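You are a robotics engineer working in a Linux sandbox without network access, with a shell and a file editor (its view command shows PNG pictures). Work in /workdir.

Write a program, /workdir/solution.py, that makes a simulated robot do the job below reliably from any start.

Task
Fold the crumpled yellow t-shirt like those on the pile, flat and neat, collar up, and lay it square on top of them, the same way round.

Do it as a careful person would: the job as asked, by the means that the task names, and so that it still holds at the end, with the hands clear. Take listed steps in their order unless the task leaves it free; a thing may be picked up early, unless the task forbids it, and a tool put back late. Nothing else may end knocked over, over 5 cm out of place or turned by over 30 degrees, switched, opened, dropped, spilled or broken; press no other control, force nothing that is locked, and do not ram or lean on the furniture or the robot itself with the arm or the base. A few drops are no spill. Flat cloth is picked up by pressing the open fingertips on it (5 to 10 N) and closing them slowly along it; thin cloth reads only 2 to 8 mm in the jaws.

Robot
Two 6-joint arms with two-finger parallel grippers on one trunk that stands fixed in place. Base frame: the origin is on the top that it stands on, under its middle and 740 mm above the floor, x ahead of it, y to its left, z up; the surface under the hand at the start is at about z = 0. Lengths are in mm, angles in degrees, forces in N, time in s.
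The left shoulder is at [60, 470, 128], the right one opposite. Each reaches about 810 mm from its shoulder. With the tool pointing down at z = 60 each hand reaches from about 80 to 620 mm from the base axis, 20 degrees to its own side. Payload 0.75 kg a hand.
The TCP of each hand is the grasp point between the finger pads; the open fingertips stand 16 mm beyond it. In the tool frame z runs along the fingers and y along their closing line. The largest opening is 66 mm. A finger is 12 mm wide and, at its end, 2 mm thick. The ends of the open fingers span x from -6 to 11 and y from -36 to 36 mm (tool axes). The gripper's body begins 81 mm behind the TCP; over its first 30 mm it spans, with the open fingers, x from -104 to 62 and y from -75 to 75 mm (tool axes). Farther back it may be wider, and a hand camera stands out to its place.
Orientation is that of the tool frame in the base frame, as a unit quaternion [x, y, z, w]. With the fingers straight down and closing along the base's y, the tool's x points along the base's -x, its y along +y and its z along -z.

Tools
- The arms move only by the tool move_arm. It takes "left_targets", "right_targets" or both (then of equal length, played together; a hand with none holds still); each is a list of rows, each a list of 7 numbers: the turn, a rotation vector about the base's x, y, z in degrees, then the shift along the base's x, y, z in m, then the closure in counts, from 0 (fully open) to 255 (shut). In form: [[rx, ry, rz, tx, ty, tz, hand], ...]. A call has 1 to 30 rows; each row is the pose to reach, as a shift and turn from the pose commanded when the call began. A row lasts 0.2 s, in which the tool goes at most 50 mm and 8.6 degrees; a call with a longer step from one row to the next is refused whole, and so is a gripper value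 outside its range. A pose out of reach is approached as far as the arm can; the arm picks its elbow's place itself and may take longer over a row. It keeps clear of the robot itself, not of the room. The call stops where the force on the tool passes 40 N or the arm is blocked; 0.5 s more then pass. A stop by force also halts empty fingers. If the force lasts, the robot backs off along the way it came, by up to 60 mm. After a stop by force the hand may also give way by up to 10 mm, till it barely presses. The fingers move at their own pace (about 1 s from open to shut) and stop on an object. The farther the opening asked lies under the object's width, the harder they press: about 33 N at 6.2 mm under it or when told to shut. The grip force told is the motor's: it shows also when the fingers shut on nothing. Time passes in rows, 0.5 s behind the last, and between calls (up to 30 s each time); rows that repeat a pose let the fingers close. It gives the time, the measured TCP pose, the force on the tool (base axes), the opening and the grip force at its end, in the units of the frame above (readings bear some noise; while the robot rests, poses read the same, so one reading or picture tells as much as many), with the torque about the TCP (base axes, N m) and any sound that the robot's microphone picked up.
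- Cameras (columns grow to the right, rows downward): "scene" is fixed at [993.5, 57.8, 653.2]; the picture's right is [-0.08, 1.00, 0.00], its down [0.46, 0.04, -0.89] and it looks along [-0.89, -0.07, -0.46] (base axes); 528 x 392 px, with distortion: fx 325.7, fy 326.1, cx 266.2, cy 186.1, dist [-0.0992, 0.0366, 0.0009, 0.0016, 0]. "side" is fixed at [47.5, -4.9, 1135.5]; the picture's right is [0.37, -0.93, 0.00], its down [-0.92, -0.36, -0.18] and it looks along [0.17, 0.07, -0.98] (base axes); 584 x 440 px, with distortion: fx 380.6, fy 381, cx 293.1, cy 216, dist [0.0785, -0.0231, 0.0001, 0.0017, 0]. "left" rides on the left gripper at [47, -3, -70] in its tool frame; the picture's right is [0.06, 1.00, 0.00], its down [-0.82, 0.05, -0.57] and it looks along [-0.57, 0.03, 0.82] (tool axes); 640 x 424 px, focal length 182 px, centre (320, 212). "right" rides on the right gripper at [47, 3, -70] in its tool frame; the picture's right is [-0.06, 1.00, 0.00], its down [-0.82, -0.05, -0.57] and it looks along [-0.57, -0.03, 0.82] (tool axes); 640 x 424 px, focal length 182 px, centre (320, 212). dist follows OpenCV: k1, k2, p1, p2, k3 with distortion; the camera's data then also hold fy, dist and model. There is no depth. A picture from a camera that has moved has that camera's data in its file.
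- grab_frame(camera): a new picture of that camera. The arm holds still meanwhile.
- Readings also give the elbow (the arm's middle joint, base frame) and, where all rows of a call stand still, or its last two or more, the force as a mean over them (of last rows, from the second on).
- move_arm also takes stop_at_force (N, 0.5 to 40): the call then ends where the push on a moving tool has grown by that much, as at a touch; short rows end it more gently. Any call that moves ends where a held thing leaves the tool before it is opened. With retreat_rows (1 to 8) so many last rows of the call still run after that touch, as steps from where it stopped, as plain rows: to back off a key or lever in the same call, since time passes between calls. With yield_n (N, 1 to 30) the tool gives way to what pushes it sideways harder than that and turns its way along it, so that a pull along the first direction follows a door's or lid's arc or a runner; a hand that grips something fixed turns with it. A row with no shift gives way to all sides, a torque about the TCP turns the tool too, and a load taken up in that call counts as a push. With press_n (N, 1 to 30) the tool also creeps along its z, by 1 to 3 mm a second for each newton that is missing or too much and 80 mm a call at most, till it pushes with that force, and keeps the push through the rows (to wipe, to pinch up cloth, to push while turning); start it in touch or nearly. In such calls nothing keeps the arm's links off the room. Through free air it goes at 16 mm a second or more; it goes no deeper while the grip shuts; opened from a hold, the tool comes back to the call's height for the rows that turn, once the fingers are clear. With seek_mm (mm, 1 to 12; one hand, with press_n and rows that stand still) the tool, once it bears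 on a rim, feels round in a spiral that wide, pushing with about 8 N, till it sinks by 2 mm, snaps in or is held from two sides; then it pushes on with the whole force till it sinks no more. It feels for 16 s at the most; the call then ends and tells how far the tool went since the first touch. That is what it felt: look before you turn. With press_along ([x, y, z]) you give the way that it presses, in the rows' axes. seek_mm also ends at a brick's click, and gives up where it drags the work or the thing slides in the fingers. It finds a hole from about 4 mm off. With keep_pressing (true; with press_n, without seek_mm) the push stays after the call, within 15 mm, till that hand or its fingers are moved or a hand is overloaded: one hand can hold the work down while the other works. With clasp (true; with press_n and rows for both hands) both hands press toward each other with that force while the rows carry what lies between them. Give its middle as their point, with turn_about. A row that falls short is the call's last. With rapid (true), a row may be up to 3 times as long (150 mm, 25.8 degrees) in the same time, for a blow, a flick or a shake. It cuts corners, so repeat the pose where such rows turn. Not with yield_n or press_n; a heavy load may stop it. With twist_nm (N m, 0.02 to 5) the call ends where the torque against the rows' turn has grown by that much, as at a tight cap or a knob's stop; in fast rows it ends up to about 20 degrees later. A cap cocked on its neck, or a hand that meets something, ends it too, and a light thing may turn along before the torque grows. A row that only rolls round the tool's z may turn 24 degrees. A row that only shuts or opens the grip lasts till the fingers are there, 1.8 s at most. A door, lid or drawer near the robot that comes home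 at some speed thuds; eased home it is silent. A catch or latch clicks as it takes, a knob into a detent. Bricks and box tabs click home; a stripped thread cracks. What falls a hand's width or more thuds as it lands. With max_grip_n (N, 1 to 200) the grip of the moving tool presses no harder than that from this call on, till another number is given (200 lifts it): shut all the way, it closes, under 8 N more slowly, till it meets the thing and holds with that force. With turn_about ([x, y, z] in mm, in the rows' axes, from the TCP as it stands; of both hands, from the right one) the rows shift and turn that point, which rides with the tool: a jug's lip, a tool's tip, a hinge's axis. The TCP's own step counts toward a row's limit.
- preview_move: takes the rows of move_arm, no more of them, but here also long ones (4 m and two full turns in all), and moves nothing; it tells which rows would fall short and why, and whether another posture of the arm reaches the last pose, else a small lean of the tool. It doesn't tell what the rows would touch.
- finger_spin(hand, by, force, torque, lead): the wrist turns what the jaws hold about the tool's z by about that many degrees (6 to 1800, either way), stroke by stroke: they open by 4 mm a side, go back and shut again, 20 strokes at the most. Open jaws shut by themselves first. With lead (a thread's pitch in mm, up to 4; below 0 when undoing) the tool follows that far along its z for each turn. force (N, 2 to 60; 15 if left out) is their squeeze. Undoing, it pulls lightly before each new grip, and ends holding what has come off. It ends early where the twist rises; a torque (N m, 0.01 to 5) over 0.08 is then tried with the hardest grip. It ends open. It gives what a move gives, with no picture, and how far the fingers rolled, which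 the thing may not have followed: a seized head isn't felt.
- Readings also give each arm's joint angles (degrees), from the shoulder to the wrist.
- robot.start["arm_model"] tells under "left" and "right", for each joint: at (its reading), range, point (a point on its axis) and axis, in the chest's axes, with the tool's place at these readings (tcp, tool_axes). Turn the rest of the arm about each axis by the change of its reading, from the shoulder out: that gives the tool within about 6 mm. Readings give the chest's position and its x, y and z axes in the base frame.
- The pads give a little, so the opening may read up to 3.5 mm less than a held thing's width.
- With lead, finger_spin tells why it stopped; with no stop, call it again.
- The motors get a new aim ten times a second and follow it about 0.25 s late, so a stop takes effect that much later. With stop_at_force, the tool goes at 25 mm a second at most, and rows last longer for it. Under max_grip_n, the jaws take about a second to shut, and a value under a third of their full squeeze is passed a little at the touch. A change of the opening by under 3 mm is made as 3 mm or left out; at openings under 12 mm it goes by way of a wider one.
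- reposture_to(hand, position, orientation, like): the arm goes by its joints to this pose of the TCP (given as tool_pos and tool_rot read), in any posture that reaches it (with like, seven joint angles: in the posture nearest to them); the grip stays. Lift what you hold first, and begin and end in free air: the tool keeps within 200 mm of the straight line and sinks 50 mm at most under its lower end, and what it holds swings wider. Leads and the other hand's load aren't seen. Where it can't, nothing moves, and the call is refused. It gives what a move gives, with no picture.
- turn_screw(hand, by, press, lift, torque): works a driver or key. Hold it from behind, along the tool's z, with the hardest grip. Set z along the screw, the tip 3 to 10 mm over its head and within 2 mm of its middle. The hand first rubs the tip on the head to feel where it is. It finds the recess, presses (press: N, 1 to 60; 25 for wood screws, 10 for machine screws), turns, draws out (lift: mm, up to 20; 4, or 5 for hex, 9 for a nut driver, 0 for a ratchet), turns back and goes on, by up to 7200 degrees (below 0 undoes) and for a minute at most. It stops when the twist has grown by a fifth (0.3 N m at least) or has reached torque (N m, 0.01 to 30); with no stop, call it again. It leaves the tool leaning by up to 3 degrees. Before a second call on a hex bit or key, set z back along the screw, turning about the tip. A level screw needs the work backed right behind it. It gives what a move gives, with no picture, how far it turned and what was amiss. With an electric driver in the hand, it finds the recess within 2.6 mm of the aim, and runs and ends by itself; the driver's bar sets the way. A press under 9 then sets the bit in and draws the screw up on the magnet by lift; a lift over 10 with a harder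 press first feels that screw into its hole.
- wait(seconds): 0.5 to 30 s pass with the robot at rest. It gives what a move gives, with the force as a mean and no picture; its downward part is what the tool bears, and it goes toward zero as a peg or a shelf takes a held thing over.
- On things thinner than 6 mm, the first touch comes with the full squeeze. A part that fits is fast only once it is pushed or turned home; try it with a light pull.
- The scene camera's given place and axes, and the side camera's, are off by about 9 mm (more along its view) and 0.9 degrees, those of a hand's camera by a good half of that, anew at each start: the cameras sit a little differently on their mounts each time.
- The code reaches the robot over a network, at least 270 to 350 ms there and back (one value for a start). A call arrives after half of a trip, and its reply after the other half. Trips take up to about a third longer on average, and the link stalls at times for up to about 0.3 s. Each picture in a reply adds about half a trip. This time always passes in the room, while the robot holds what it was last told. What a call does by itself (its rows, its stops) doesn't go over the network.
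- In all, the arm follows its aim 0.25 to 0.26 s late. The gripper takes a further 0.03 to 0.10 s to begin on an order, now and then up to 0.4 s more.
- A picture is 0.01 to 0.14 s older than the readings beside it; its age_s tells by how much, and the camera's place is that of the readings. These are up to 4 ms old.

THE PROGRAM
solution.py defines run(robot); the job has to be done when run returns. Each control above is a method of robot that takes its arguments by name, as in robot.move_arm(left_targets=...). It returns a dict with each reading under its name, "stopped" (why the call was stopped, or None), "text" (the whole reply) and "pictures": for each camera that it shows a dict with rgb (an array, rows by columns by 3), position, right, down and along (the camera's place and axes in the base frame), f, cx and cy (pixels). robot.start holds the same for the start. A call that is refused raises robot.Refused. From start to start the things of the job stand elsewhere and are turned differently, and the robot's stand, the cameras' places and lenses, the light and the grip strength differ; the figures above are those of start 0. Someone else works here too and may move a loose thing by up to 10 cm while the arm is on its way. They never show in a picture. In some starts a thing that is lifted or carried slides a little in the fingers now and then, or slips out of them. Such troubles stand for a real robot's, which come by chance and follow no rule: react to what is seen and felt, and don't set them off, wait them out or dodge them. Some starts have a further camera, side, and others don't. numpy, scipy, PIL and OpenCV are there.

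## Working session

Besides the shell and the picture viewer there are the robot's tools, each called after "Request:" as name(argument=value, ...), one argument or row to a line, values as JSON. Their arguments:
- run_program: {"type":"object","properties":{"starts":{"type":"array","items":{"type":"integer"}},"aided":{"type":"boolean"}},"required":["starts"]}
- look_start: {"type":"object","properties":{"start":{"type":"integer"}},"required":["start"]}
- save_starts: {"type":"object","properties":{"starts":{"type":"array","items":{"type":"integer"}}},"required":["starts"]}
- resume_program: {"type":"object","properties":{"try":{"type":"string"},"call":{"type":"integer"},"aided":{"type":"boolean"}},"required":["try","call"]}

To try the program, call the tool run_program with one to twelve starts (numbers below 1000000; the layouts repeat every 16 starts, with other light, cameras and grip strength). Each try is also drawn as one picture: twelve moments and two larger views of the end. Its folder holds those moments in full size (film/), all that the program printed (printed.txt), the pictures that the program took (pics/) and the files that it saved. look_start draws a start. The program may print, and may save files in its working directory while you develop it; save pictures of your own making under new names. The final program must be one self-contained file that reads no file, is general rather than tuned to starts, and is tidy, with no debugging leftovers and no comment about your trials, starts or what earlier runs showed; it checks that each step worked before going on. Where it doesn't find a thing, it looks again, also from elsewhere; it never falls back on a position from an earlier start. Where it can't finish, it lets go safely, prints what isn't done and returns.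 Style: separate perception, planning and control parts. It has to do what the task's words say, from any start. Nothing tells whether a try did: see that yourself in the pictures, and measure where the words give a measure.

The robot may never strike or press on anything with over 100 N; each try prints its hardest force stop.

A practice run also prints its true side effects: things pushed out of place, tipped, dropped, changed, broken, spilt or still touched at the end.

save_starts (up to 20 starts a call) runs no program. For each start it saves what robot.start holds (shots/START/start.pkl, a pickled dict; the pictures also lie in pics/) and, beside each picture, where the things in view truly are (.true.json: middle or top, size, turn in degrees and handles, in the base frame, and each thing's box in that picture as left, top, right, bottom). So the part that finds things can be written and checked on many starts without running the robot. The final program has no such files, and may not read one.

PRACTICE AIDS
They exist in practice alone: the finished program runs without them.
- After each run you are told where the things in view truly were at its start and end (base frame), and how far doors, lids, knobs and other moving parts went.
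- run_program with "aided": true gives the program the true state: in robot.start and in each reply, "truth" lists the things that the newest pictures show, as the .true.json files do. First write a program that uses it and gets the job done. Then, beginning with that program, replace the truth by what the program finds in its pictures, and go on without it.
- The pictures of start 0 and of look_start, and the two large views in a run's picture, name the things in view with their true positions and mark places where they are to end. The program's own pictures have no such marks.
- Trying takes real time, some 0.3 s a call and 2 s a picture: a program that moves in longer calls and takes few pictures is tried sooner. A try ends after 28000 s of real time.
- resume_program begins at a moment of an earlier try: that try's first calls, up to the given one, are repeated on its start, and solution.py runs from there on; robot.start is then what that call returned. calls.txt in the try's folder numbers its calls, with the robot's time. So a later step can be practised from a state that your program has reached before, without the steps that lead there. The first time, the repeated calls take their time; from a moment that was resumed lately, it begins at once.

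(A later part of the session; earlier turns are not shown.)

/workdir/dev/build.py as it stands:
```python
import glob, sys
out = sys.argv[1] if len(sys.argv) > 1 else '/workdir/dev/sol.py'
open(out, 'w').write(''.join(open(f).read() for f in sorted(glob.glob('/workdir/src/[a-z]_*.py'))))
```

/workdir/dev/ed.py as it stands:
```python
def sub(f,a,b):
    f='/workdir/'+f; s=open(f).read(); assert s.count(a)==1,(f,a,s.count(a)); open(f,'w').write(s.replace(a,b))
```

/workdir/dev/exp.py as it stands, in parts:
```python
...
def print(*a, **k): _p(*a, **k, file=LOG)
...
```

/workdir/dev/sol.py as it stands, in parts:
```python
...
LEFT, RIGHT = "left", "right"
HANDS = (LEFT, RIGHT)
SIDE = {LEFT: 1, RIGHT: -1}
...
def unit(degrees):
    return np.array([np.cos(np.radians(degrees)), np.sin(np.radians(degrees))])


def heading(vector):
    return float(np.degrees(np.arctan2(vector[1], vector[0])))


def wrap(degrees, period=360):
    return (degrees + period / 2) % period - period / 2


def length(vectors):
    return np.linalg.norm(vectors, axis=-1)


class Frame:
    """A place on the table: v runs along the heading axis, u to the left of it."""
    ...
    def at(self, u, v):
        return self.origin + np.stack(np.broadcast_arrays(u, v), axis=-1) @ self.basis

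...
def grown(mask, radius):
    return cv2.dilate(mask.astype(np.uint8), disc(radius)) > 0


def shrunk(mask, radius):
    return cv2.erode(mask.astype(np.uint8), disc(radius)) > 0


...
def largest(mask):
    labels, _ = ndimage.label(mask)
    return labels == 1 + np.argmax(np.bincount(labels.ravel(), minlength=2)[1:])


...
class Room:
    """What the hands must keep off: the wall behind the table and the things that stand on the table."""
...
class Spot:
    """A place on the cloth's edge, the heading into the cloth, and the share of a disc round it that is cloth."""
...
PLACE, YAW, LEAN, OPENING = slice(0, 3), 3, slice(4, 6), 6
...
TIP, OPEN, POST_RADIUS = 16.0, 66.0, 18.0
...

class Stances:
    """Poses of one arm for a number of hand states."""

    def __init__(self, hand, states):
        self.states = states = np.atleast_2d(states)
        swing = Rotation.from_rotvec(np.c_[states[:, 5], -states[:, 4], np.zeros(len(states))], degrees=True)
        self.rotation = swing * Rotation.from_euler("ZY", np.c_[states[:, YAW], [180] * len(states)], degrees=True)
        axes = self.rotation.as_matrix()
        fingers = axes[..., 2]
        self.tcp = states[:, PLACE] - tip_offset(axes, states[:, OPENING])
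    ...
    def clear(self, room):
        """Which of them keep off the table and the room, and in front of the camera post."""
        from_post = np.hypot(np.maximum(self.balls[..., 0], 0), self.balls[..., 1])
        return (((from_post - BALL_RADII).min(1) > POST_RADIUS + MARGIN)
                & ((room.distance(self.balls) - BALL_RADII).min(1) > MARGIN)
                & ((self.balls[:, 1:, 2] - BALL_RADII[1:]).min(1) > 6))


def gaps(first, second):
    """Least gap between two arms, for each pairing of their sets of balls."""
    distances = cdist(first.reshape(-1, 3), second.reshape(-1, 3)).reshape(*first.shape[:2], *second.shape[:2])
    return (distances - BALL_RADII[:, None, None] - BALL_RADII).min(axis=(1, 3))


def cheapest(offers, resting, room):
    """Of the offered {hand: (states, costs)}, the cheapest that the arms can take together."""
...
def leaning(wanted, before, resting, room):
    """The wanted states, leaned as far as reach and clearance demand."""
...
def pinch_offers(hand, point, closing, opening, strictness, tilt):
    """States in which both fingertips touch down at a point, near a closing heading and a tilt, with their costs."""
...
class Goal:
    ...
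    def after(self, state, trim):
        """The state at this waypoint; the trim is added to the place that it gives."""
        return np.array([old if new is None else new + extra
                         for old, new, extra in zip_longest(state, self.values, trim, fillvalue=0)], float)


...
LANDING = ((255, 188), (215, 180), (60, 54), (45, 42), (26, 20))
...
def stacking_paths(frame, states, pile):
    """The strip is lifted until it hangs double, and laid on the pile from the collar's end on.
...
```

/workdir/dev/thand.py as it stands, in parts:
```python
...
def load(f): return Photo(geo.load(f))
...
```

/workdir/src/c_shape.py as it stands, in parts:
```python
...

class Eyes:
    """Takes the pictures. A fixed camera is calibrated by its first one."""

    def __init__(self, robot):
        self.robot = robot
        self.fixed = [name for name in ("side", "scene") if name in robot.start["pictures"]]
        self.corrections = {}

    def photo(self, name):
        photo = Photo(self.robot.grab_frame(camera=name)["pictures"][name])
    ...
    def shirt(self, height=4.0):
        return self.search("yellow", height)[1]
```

View /workdir/view/a.png

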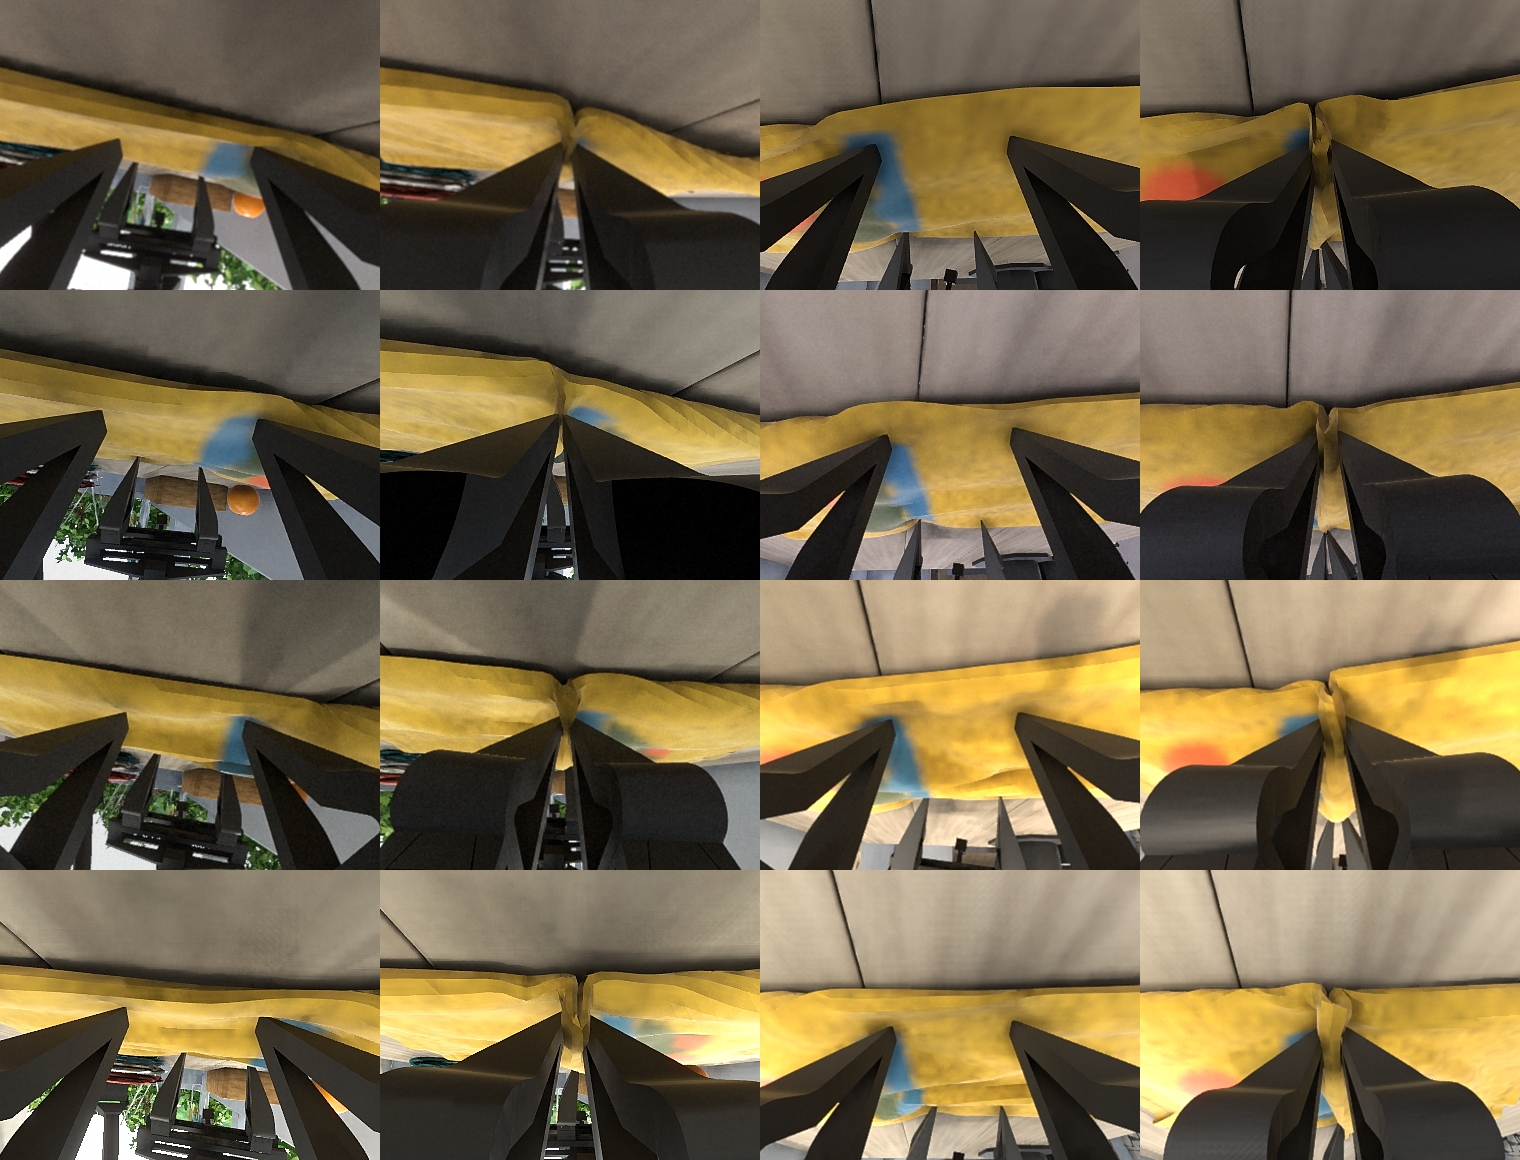

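```bash
cd /workdir/dev; python3 - <<'E'
import pickle, numpy as np
np.set_printoptions(precision=0, suppress=True, linewidth=200)
st=pickle.load(open('../shots/0/start.pkl','rb'))
print([j['range'] for j in st['arm_model']['right']['joints']] if 'joints' in st['arm_model']['right'] else st['arm_model']['right'])
import sol
from sol import *
class P: pass
pile=P(); pile.frame=Frame((135,-251),0); pile.size=np.array([179,216]); pile.top=62
fr=Frame((102,25),14)
for half in (52,41,34,28):
  for tl,tr in ((48,16),(48,24),(48,32),(44,36)):
    spots={LEFT:Spot(fr.at(half,205),fr.axis-90),RIGHT:Spot(fr.at(-half,205),fr.axis+90)}
    try: s=cheapest({h:pinch_offers(h,np.r_[sp.place,8],sp.inward+90,66,20,{LEFT:tl,RIGHT:tr}[h]) for h,sp in spots.items()},{},Room())
    except Setback as e: print(half,tl,tr,e); continue
    g=gaps(*[Stances(h,s[h]).balls for h in HANDS])[0,0]
    out=[f'{half} {tl} {tr} pinch {[int(round(length(s[h][LEAN]))) for h in HANDS]} gap {g:.0f} |']
    for h in HANDS: s[h][OPENING]=0
    lift,lay,settle,_=stacking_paths(fr,s,pile); w=dict(s); now=dict(s)
    for i in range(6):
        w={h:(lift[h]+lay[h]+settle[h])[i].after(w[h],()) for h in HANDS}
        try: now=leaning(w,now,{},Room())
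        except Setback as e: out.append(str(e)); break
        out.append(' '.join(str(now[h][LEAN]) for h in HANDS)+' |')
    print(*out)
E
```

```text
{'at': [-0.01, -3.8, 0.0, 99.22, -0.12, 85.47, -0.16], 'range': [[-175.0, 175.0], [-104.0, 70.0], [0.0, 0.0], [2.0, 178.0], [-175.0, 175.0], [-105.0, 126.0], [-175.0, 175.0]], 'point': [[60.0, -470.0, -48.0], [60.0, -470.0, 0.0], [60.0, -470.0, 0.0], [99.5, -470.0, 303.3], [298.6, -470.1, 284.4], [398.2, -470.1, 275.0], [396.6, -470.3, 170.3]], 'axis': [[0.0, 0.0, 1.0], [0.0003, 1.0, 0.0], [0.0, 0.0, 0.0], [0.0003, 1.0, 0.0], [0.9955, -0.0003, -0.0945], [0.0001, 1.0, -0.0021], [-0.0156, -0.0021, -0.9999]], 'slides': [False, False, False, False, False, False, False], 'tcp': [395.2, -470.5, 75.3], 'tool_axes': [[-0.9999, -0.0019, 0.0148], [-0.002, 1.0, -0.0021], [-0.0148, -0.0021, -0.9999]]}
52 48 16 pinch [44, 20] gap 22 | [ 11. -43.] [-5. 24.] | [  5. -54.] [-0. 20.] | [  5. -49.] [-0. 20.] | [  0. -44.] [-0. 20.] | [ -5. -44.] [-0. 20.] | [-10. -44.] [-0. 20.] |
52 48 24 pinch [44, 24] gap 31 | [ 11. -43.] [-6. 23.] | [  5. -54.] [-0. 24.] | [  5. -49.] [-0. 24.] | [  0. -44.] [-0. 19.] | [ -5. -44.] [-0. 19.] | [-10. -44.] [-0. 19.] |
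52 48 32 pinch [44, 32] gap 49 | [ 11. -43.] [-8. 31.] | [  5. -54.] [-0. 32.] | [  5. -49.] [-0. 32.] | [  0. -44.] [-0. 22.] | [ -5. -44.] [-5. 22.] | [-10. -44.] [ 5. 22.] |
52 44 36 pinch [44, 36] gap 59 | [ 11. -43.] [-9. 35.] | [  5. -54.] [-0. 36.] | [  5. -49.] [-0. 36.] | [  0. -44.] [-10.  26.] | [ -5. -44.] [-0. 21.] | [-10. -44.] [-0. 21.] |
41 48 16 pinch [44, 32] gap 27 | [ 11. -43.] [-8. 31.] | [ -0. -59.] [ 0. 32.] | [ -0. -54.] [ 0. 32.] | [ -0. -44.] [-5. 27.] | [ -5. -44.] [-10.  27.] | [-10. -49.] [ 0. 22.] |
41 48 24 pinch [44, 32] gap 27 | [ 11. -43.] [-8. 31.] | [ -0. -59.] [ 0. 32.] | [ -0. -54.] [ 0. 32.] | [ -0. -44.] [-5. 27.] | [ -5. -44.] [-10.  27.] | [-10. -49.] [ 0. 22.] |
41 48 32 pinch [44, 32] gap 27 | [ 11. -43.] [-8. 31.] | [ -0. -59.] [ 0. 32.] | [ -0. -54.] [ 0. 32.] | [ -0. -44.] [-5. 27.] | [ -5. -44.] [-10.  27.] | [-10. -49.] [ 0. 22.] |
41 44 36 pinch [44, 36] gap 37 | [ 11. -43.] [-9. 35.] | [ -0. -59.] [ 0. 36.] | [ -0. -54.] [ 0. 36.] | [ -0. -44.] [-10.  31.] | [ -5. -49.] [-10.  26.] | [-10. -44.] [10. 26.] |
34 48 16 pinch [44, 36] gap 23 | [ 11. -43.] [-9. 35.] | [  5. -59.] [ 0. 36.] | [  5. -54.] [ 0. 36.] | [  0. -49.] [-10.  31.] | [ -5. -54.] [ 0. 26.] | [-10. -54.] [ 0. 26.] |
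34 48 24 pinch [44, 36] gap 23 | [ 11. -43.] [-9. 35.] | [  5. -59.] [ 0. 36.] | [  5. -54.] [ 0. 36.] | [  0. -49.] [-10.  31.] | [ -5. -54.] [ 0. 26.] | [-10. -54.] [ 0. 26.] |
34 48 32 pinch [44, 36] gap 23 | [ 11. -43.] [-9. 35.] | [  5. -59.] [ 0. 36.] | [  5. -54.] [ 0. 36.] | [  0. -49.] [-10.  31.] | [ -5. -54.] [ 0. 26.] | [-10. -54.] [ 0. 26.] |
34 44 36 pinch [44, 36] gap 23 | [ 11. -43.] [-9. 35.] | [  5. -59.] [ 0. 36.] | [  5. -54.] [ 0. 36.] | [  0. -49.] [-10.  31.] | [ -5. -54.] [ 0. 26.] | [-10. -54.] [ 0. 26.] |
28 48 16 pinch [44, 44] gap 29 | [ 11. -43.] [-11.  43.] | [ 10. -59.] [ 0. 44.] | [ 10. -54.] [ 0. 44.] | [  0. -49.] [-10.  34.] | [ -5. -49.] [-15.  34.] | [-10. -54.] [ 5. 29.] |
28 48 24 pinch [44, 44] gap 29 | [ 11. -43.] [-11.  43.] | [ 10. -59.] [ 0. 44.] | [ 10. -54.] [ 0. 44.] | [  0. -49.] [-10.  34.] | [ -5. -49.] [-15.  34.] | [-10. -54.] [ 5. 29.] |
28 48 32 pinch [44, 44] gap 29 | [ 11. -43.] [-11.  43.] | [ 10. -59.] [ 0. 44.] | [ 10. -54.] [ 0. 44.] | [  0. -49.] [-10.  34.] | [ -5. -49.] [-15.  34.] | [-10. -54.] [ 5. 29.] |
28 44 36 pinch [44, 44] gap 29 | [ 11. -43.] [-11.  43.] | [ 10. -59.] [ 0. 44.] | [ 10. -54.] [ 0. 44.] | [  0. -49.] [-10.  34.] | [ -5. -49.] [-15.  34.] | [-10. -54.] [ 5. 29.] |
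```

```bash
cd /workdir; python3 - <<'E'
import sys; sys.path.insert(0,'dev')
from ed import sub
sub('src/d_arm.py','''class Stances:
''','''def attitude(axes, near):
    """Yaw, near a heading, and lean of a hand with these tool axes."""
    lean = heading([-axes[2, 2], length(axes[:2, 2])]) * unit(heading(axes[:, 2]))
    closing = Rotation.from_rotvec([-lean[1], lean[0], 0], degrees=True).apply(axes[:, 1])
    return near + wrap(heading(closing) - 90 - near), lean


def turned(hand, state, yaw=0.0, pitch=0.0, roll=0.0):
    """Yaw and lean of a hand that is turned from a state: about the vertical, about the level line across
    which it closes (the finger on its +y side goes up), and about its closing line (it tilts farther)."""
    turn = Rotation.from_euler("ZXY", [state[YAW] + yaw, pitch, -roll], degrees=True)
    turn = turn * Rotation.from_euler("z", -state[YAW], degrees=True)
    return attitude((turn * Stances(hand, state).rotation[0]).as_matrix(), state[YAW])


class Stances:
''')
E
python3 dev/build.py; cd dev; python3 - <<'E'
import pickle, numpy as np
np.set_printoptions(precision=0, suppress=True, linewidth=200)
import sol
from sol import *
s=np.r_[300,100,0,-76,44*unit(-76),66]
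for k in ({}, dict(pitch=10), dict(roll=10), dict(yaw=10)):
    y,l=turned(LEFT,s,**k); print(k,y,l, np.round(100*Stances(LEFT,np.r_[300,100,0,y,l,66]).rotation.as_matrix()[0].T))
for half,tl,tr in ((52,44,20),(52,44,28),(41,44,32),(34,44,36),(34,48,32),(28,44,44)):
  print('==',half,tl,tr)
  s={LEFT:np.r_[0,0,0,-90,0,-tl,0.],RIGHT:np.r_[0,0,0,90,0,tr,0.]}
  for v,h in LANDING:
    res=[]
    for roll in (-8,-4,0,4,8,12,16):
      ok=[]
      for p in range(-40,61,5):
        st={}
        for H in HANDS:
            y,l=turned(H,s[H],0,p*SIDE[H],roll); st[H]=Stances(H,np.r_[135-108+v,-251+SIDE[H]*half,62+h,y,l,0])
        if all(x.reachable[0] and x.clear(Room())[0] for x in st.values()) and gaps(st[LEFT].balls,st[RIGHT].balls)[0,0]>12: ok.append(p)
      res.append(f'r{roll}:{ok[0]}..{ok[-1]}' if ok else f'r{roll}:-')
    print(v,h,*res)
E
```

```text
{} -76.0 [ 11. -43.] [[-17.  70. -69.]
 [ 97.  24.   0.]
 [ 17. -67. -72.]]
{'pitch': 10} -80.04886397812868 [ 18. -41.] [[ -6.  73. -68.]
 [ 96.  24.  17.]
 [ 29. -64. -71.]]
{'roll': 10} -76.0 [ 13. -52.] [[-14.  57. -81.]
 [ 97.  24.   0.]
 [ 20. -78. -59.]]
{'yaw': 10} -66.0 [ 18. -40.] [[-29.  66. -69.]
 [ 91.  41.   0.]
 [ 28. -63. -72.]]
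== 52 44 20
255 188 r-8:- r-4:- r0:40..60 r4:30..60 r8:15..55 r12:5..50 r16:-15..50
215 180 r-8:- r-4:- r0:30..60 r4:15..45 r8:0..35 r12:-30..35 r16:-40..35
60 54 r-8:- r-4:- r0:-40..0 r4:-40..-5 r8:-40..-10 r12:-40..-15 r16:-40..-20
45 42 r-8:- r-4:- r0:-40..-5 r4:-40..-10 r8:-40..-15 r12:-40..-20 r16:-40..-25
26 20 r-8:- r-4:- r0:-40..-10 r4:-40..-15 r8:-40..-25 r12:-40..-30 r16:-40..-30
== 52 44 28
255 188 r-8:- r-4:50..60 r0:40..55 r4:30..50 r8:15..50 r12:5..55 r16:-15..55
215 180 r-8:- r-4:40..45 r0:30..35 r4:15..35 r8:0..35 r12:-30..35 r16:-40..35
60 54 r-8:- r-4:-40..-5 r0:-40..-10 r4:-40..-15 r8:-40..-20 r12:-40..-25 r16:-40..-25
45 42 r-8:- r-4:-40..-10 r0:-40..-15 r4:-40..-20 r8:-40..-25 r12:-40..-30 r16:-40..-30
26 20 r-8:- r-4:-40..-15 r0:-40..-25 r4:-40..-30 r8:-40..-30 r12:-40..-35 r16:-40..-40
== 41 44 32
255 188 r-8:- r-4:- r0:45..60 r4:35..55 r8:25..55 r12:15..60 r16:0..60
215 180 r-8:- r-4:- r0:35..40 r4:25..35 r8:10..35 r12:-10..35 r16:-40..35
60 54 r-8:- r-4:- r0:-40..-15 r4:-40..-20 r8:-40..-20 r12:-40..-25 r16:-40..-25
45 42 r-8:- r-4:- r0:-40..-20 r4:-40..-25 r8:-40..-25 r12:-40..-30 r16:-40..-35
26 20 r-8:- r-4:- r0:-40..-25 r4:-40..-30 r8:-40..-35 r12:-40..-40 r16:-
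== 34 44 36
255 188 r-8:- r-4:- r0:50..60 r4:40..60 r8:30..60 r12:20..60 r16:10..60
215 180 r-8:- r-4:- r0:- r4:30..35 r8:20..35 r12:0..40 r16:-25..40
60 54 r-8:- r-4:- r0:-40..-15 r4:-40..-20 r8:-40..-25 r12:-40..-25 r16:-40..-30
45 42 r-8:- r-4:- r0:-40..-20 r4:-40..-25 r8:-40..-30 r12:-40..-35 r16:-40..-35
26 20 r-8:- r-4:- r0:-40..-25 r4:-40..-30 r8:-40..-35 r12:-40..-40 r16:-
== 34 48 32
255 188 r-8:- r-4:- r0:40..60 r4:30..60 r8:20..60 r12:10..60 r16:-10..60
215 180 r-8:- r-4:- r0:30..40 r4:20..40 r8:0..35 r12:-25..35 r16:-40..40
60 54 r-8:- r-4:- r0:-40..-10 r4:-40..-15 r8:-40..-20 r12:-40..-25 r16:-40..-25
45 42 r-8:- r-4:- r0:-40..-15 r4:-40..-20 r8:-40..-25 r12:-40..-30 r16:-40..-35
26 20 r-8:- r-4:- r0:-40..-20 r4:-40..-25 r8:-40..-30 r12:-40..-35 r16:-
== 28 44 44
255 188 r-8:- r-4:- r0:55..60 r4:45..60 r8:35..60 r12:25..60 r16:15..60
215 180 r-8:- r-4:- r0:- r4:35..40 r8:25..40 r12:10..45 r16:-10..55
60 54 r-8:- r-4:- r0:-40..-20 r4:-40..-25 r8:-40..-30 r12:-40..-35 r16:-40..-35
45 42 r-8:- r-4:- r0:-40..-30 r4:-40..-30 r8:-40..-35 r12:-40..-40 r16:-
26 20 r-8:- r-4:- r0:-40..-35 r4:-40..-40 r8:- r12:- r16:-
```

```bash
cd /workdir; python3 - <<'E'
import sys; sys.path.insert(0,'dev')
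from ed import sub
sub('src/c_shape.py','''class Eyes:
''','''def open_fingertips(rgb):
    """Pixels of the left and the right fingertip in a hand's picture of the yellow shirt."""
    rgb = cv2.GaussianBlur(rgb.astype(np.float32), (0, 0), 1)
    most, least = rgb.max(axis=2), rgb.min(axis=2)
    middle = rgb.shape[1] // 2
    cloth = np.percentile(most[160:215, middle - 40:middle + 40], 75)
    grey = shrunk((most < 0.5 * cloth) & (most - least < 0.12 * cloth), 4)
    tips = []
    for side in (-1, 1):
        window = np.zeros_like(grey)
        window[140:240, middle + side * 70 - 45:middle + side * 70 + 45] = True
        rows, columns = np.nonzero(grown(largest(grey & window), 4))
        if len(rows) < 300:
            return None
        foremost = np.argsort(rows + side * columns)[:12]
        tips.append((columns[foremost].mean(), rows[foremost].mean()))
    return np.array(tips)


def band_edge(rgb, side):
    """How far from midway between the open fingertips, towards one side of the picture, the print's blue band begins.

    None if it does not show."""
    tips = open_fingertips(rgb)
    if tips is None:
        return None
    across, places = np.diff(tips, axis=0)[0] / (OPEN + 2), np.arange(-30, 32, 0.5)
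    found = []
    for ahead in range(-2, 15):
        pixels = tips.mean(axis=0) + side * places[:, None] * across + ahead * across[::-1] * (-1, 1)
        red, _, blue = (ndimage.map_coordinates(colour, pixels.T[::-1], output=float, order=1)
                        for colour in np.moveaxis(rgb, -1, 0))
        hue = ndimage.gaussian_filter1d((blue - red) / (blue + red + 1), 1.5)
        edge = np.argmax(hue > -0.1)
        if edge > 6 and hue[edge:edge + 12].max() > 0.18:
            found.append((ahead, places[edge]))
    return np.polyfit(*np.transpose(found[:8]), 1)[1] if len(found) >= 5 else None


class Eyes:
''')
E
python3 dev/build.py; cat > dev/tedge.py <<'E'
import sys, glob; sys.path.insert(0,'/workdir/dev')
import cv2, numpy as np, sol
run=sys.argv[1]; ks=[int(k) for k in sys.argv[2].split(',')]; ims=[]
for s in sys.argv[3:]:
    d=f'/workdir/runs/{run}_start{s}/pics'; L=sorted(glob.glob(d+'/*_left.png'))[1:]
    if not L: continue
    n0=int(L[0].split('/')[-1][:3]); R=[f for f in sorted(glob.glob(d+'/*_right.png')) if int(f.split('/')[-1][:3])>n0]
    for k in ks:
      for f,side in ((L[k],1),(R[k],-1)):
        im=cv2.imread(f); rgb=im[...,::-1].copy(); t=sol.open_fingertips(rgb); e=sol.band_edge(rgb,side)
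        im=cv2.resize(im,None,fx=1.5,fy=1.5)
        if t is not None:
            for p in t: cv2.circle(im,tuple(int(1.5*x) for x in p),2,(255,0,255),-1)
            if e is not None: cv2.circle(im,tuple(int(1.5*x) for x in t.mean(0)+side*e*(t[1]-t[0])/68),2,(0,0,255),-1)
        im=im[205:365,335:625].copy(); cv2.putText(im,f'{s} {None if e is None else round(e,1)}',(2,15),0,.55,(255,255,255),2); ims.append(im)
ims+=[0*ims[0]]*(-len(ims)%4)
cv2.imwrite('/workdir/view/a.png',np.vstack([np.hstack(ims[i:i+4]) for i in range(0,len(ims),4)]))
E
python3 dev/tedge.py 015 1 16 18 19 20 21 22 23 24 25 26 27
```

```text
(no output)
```

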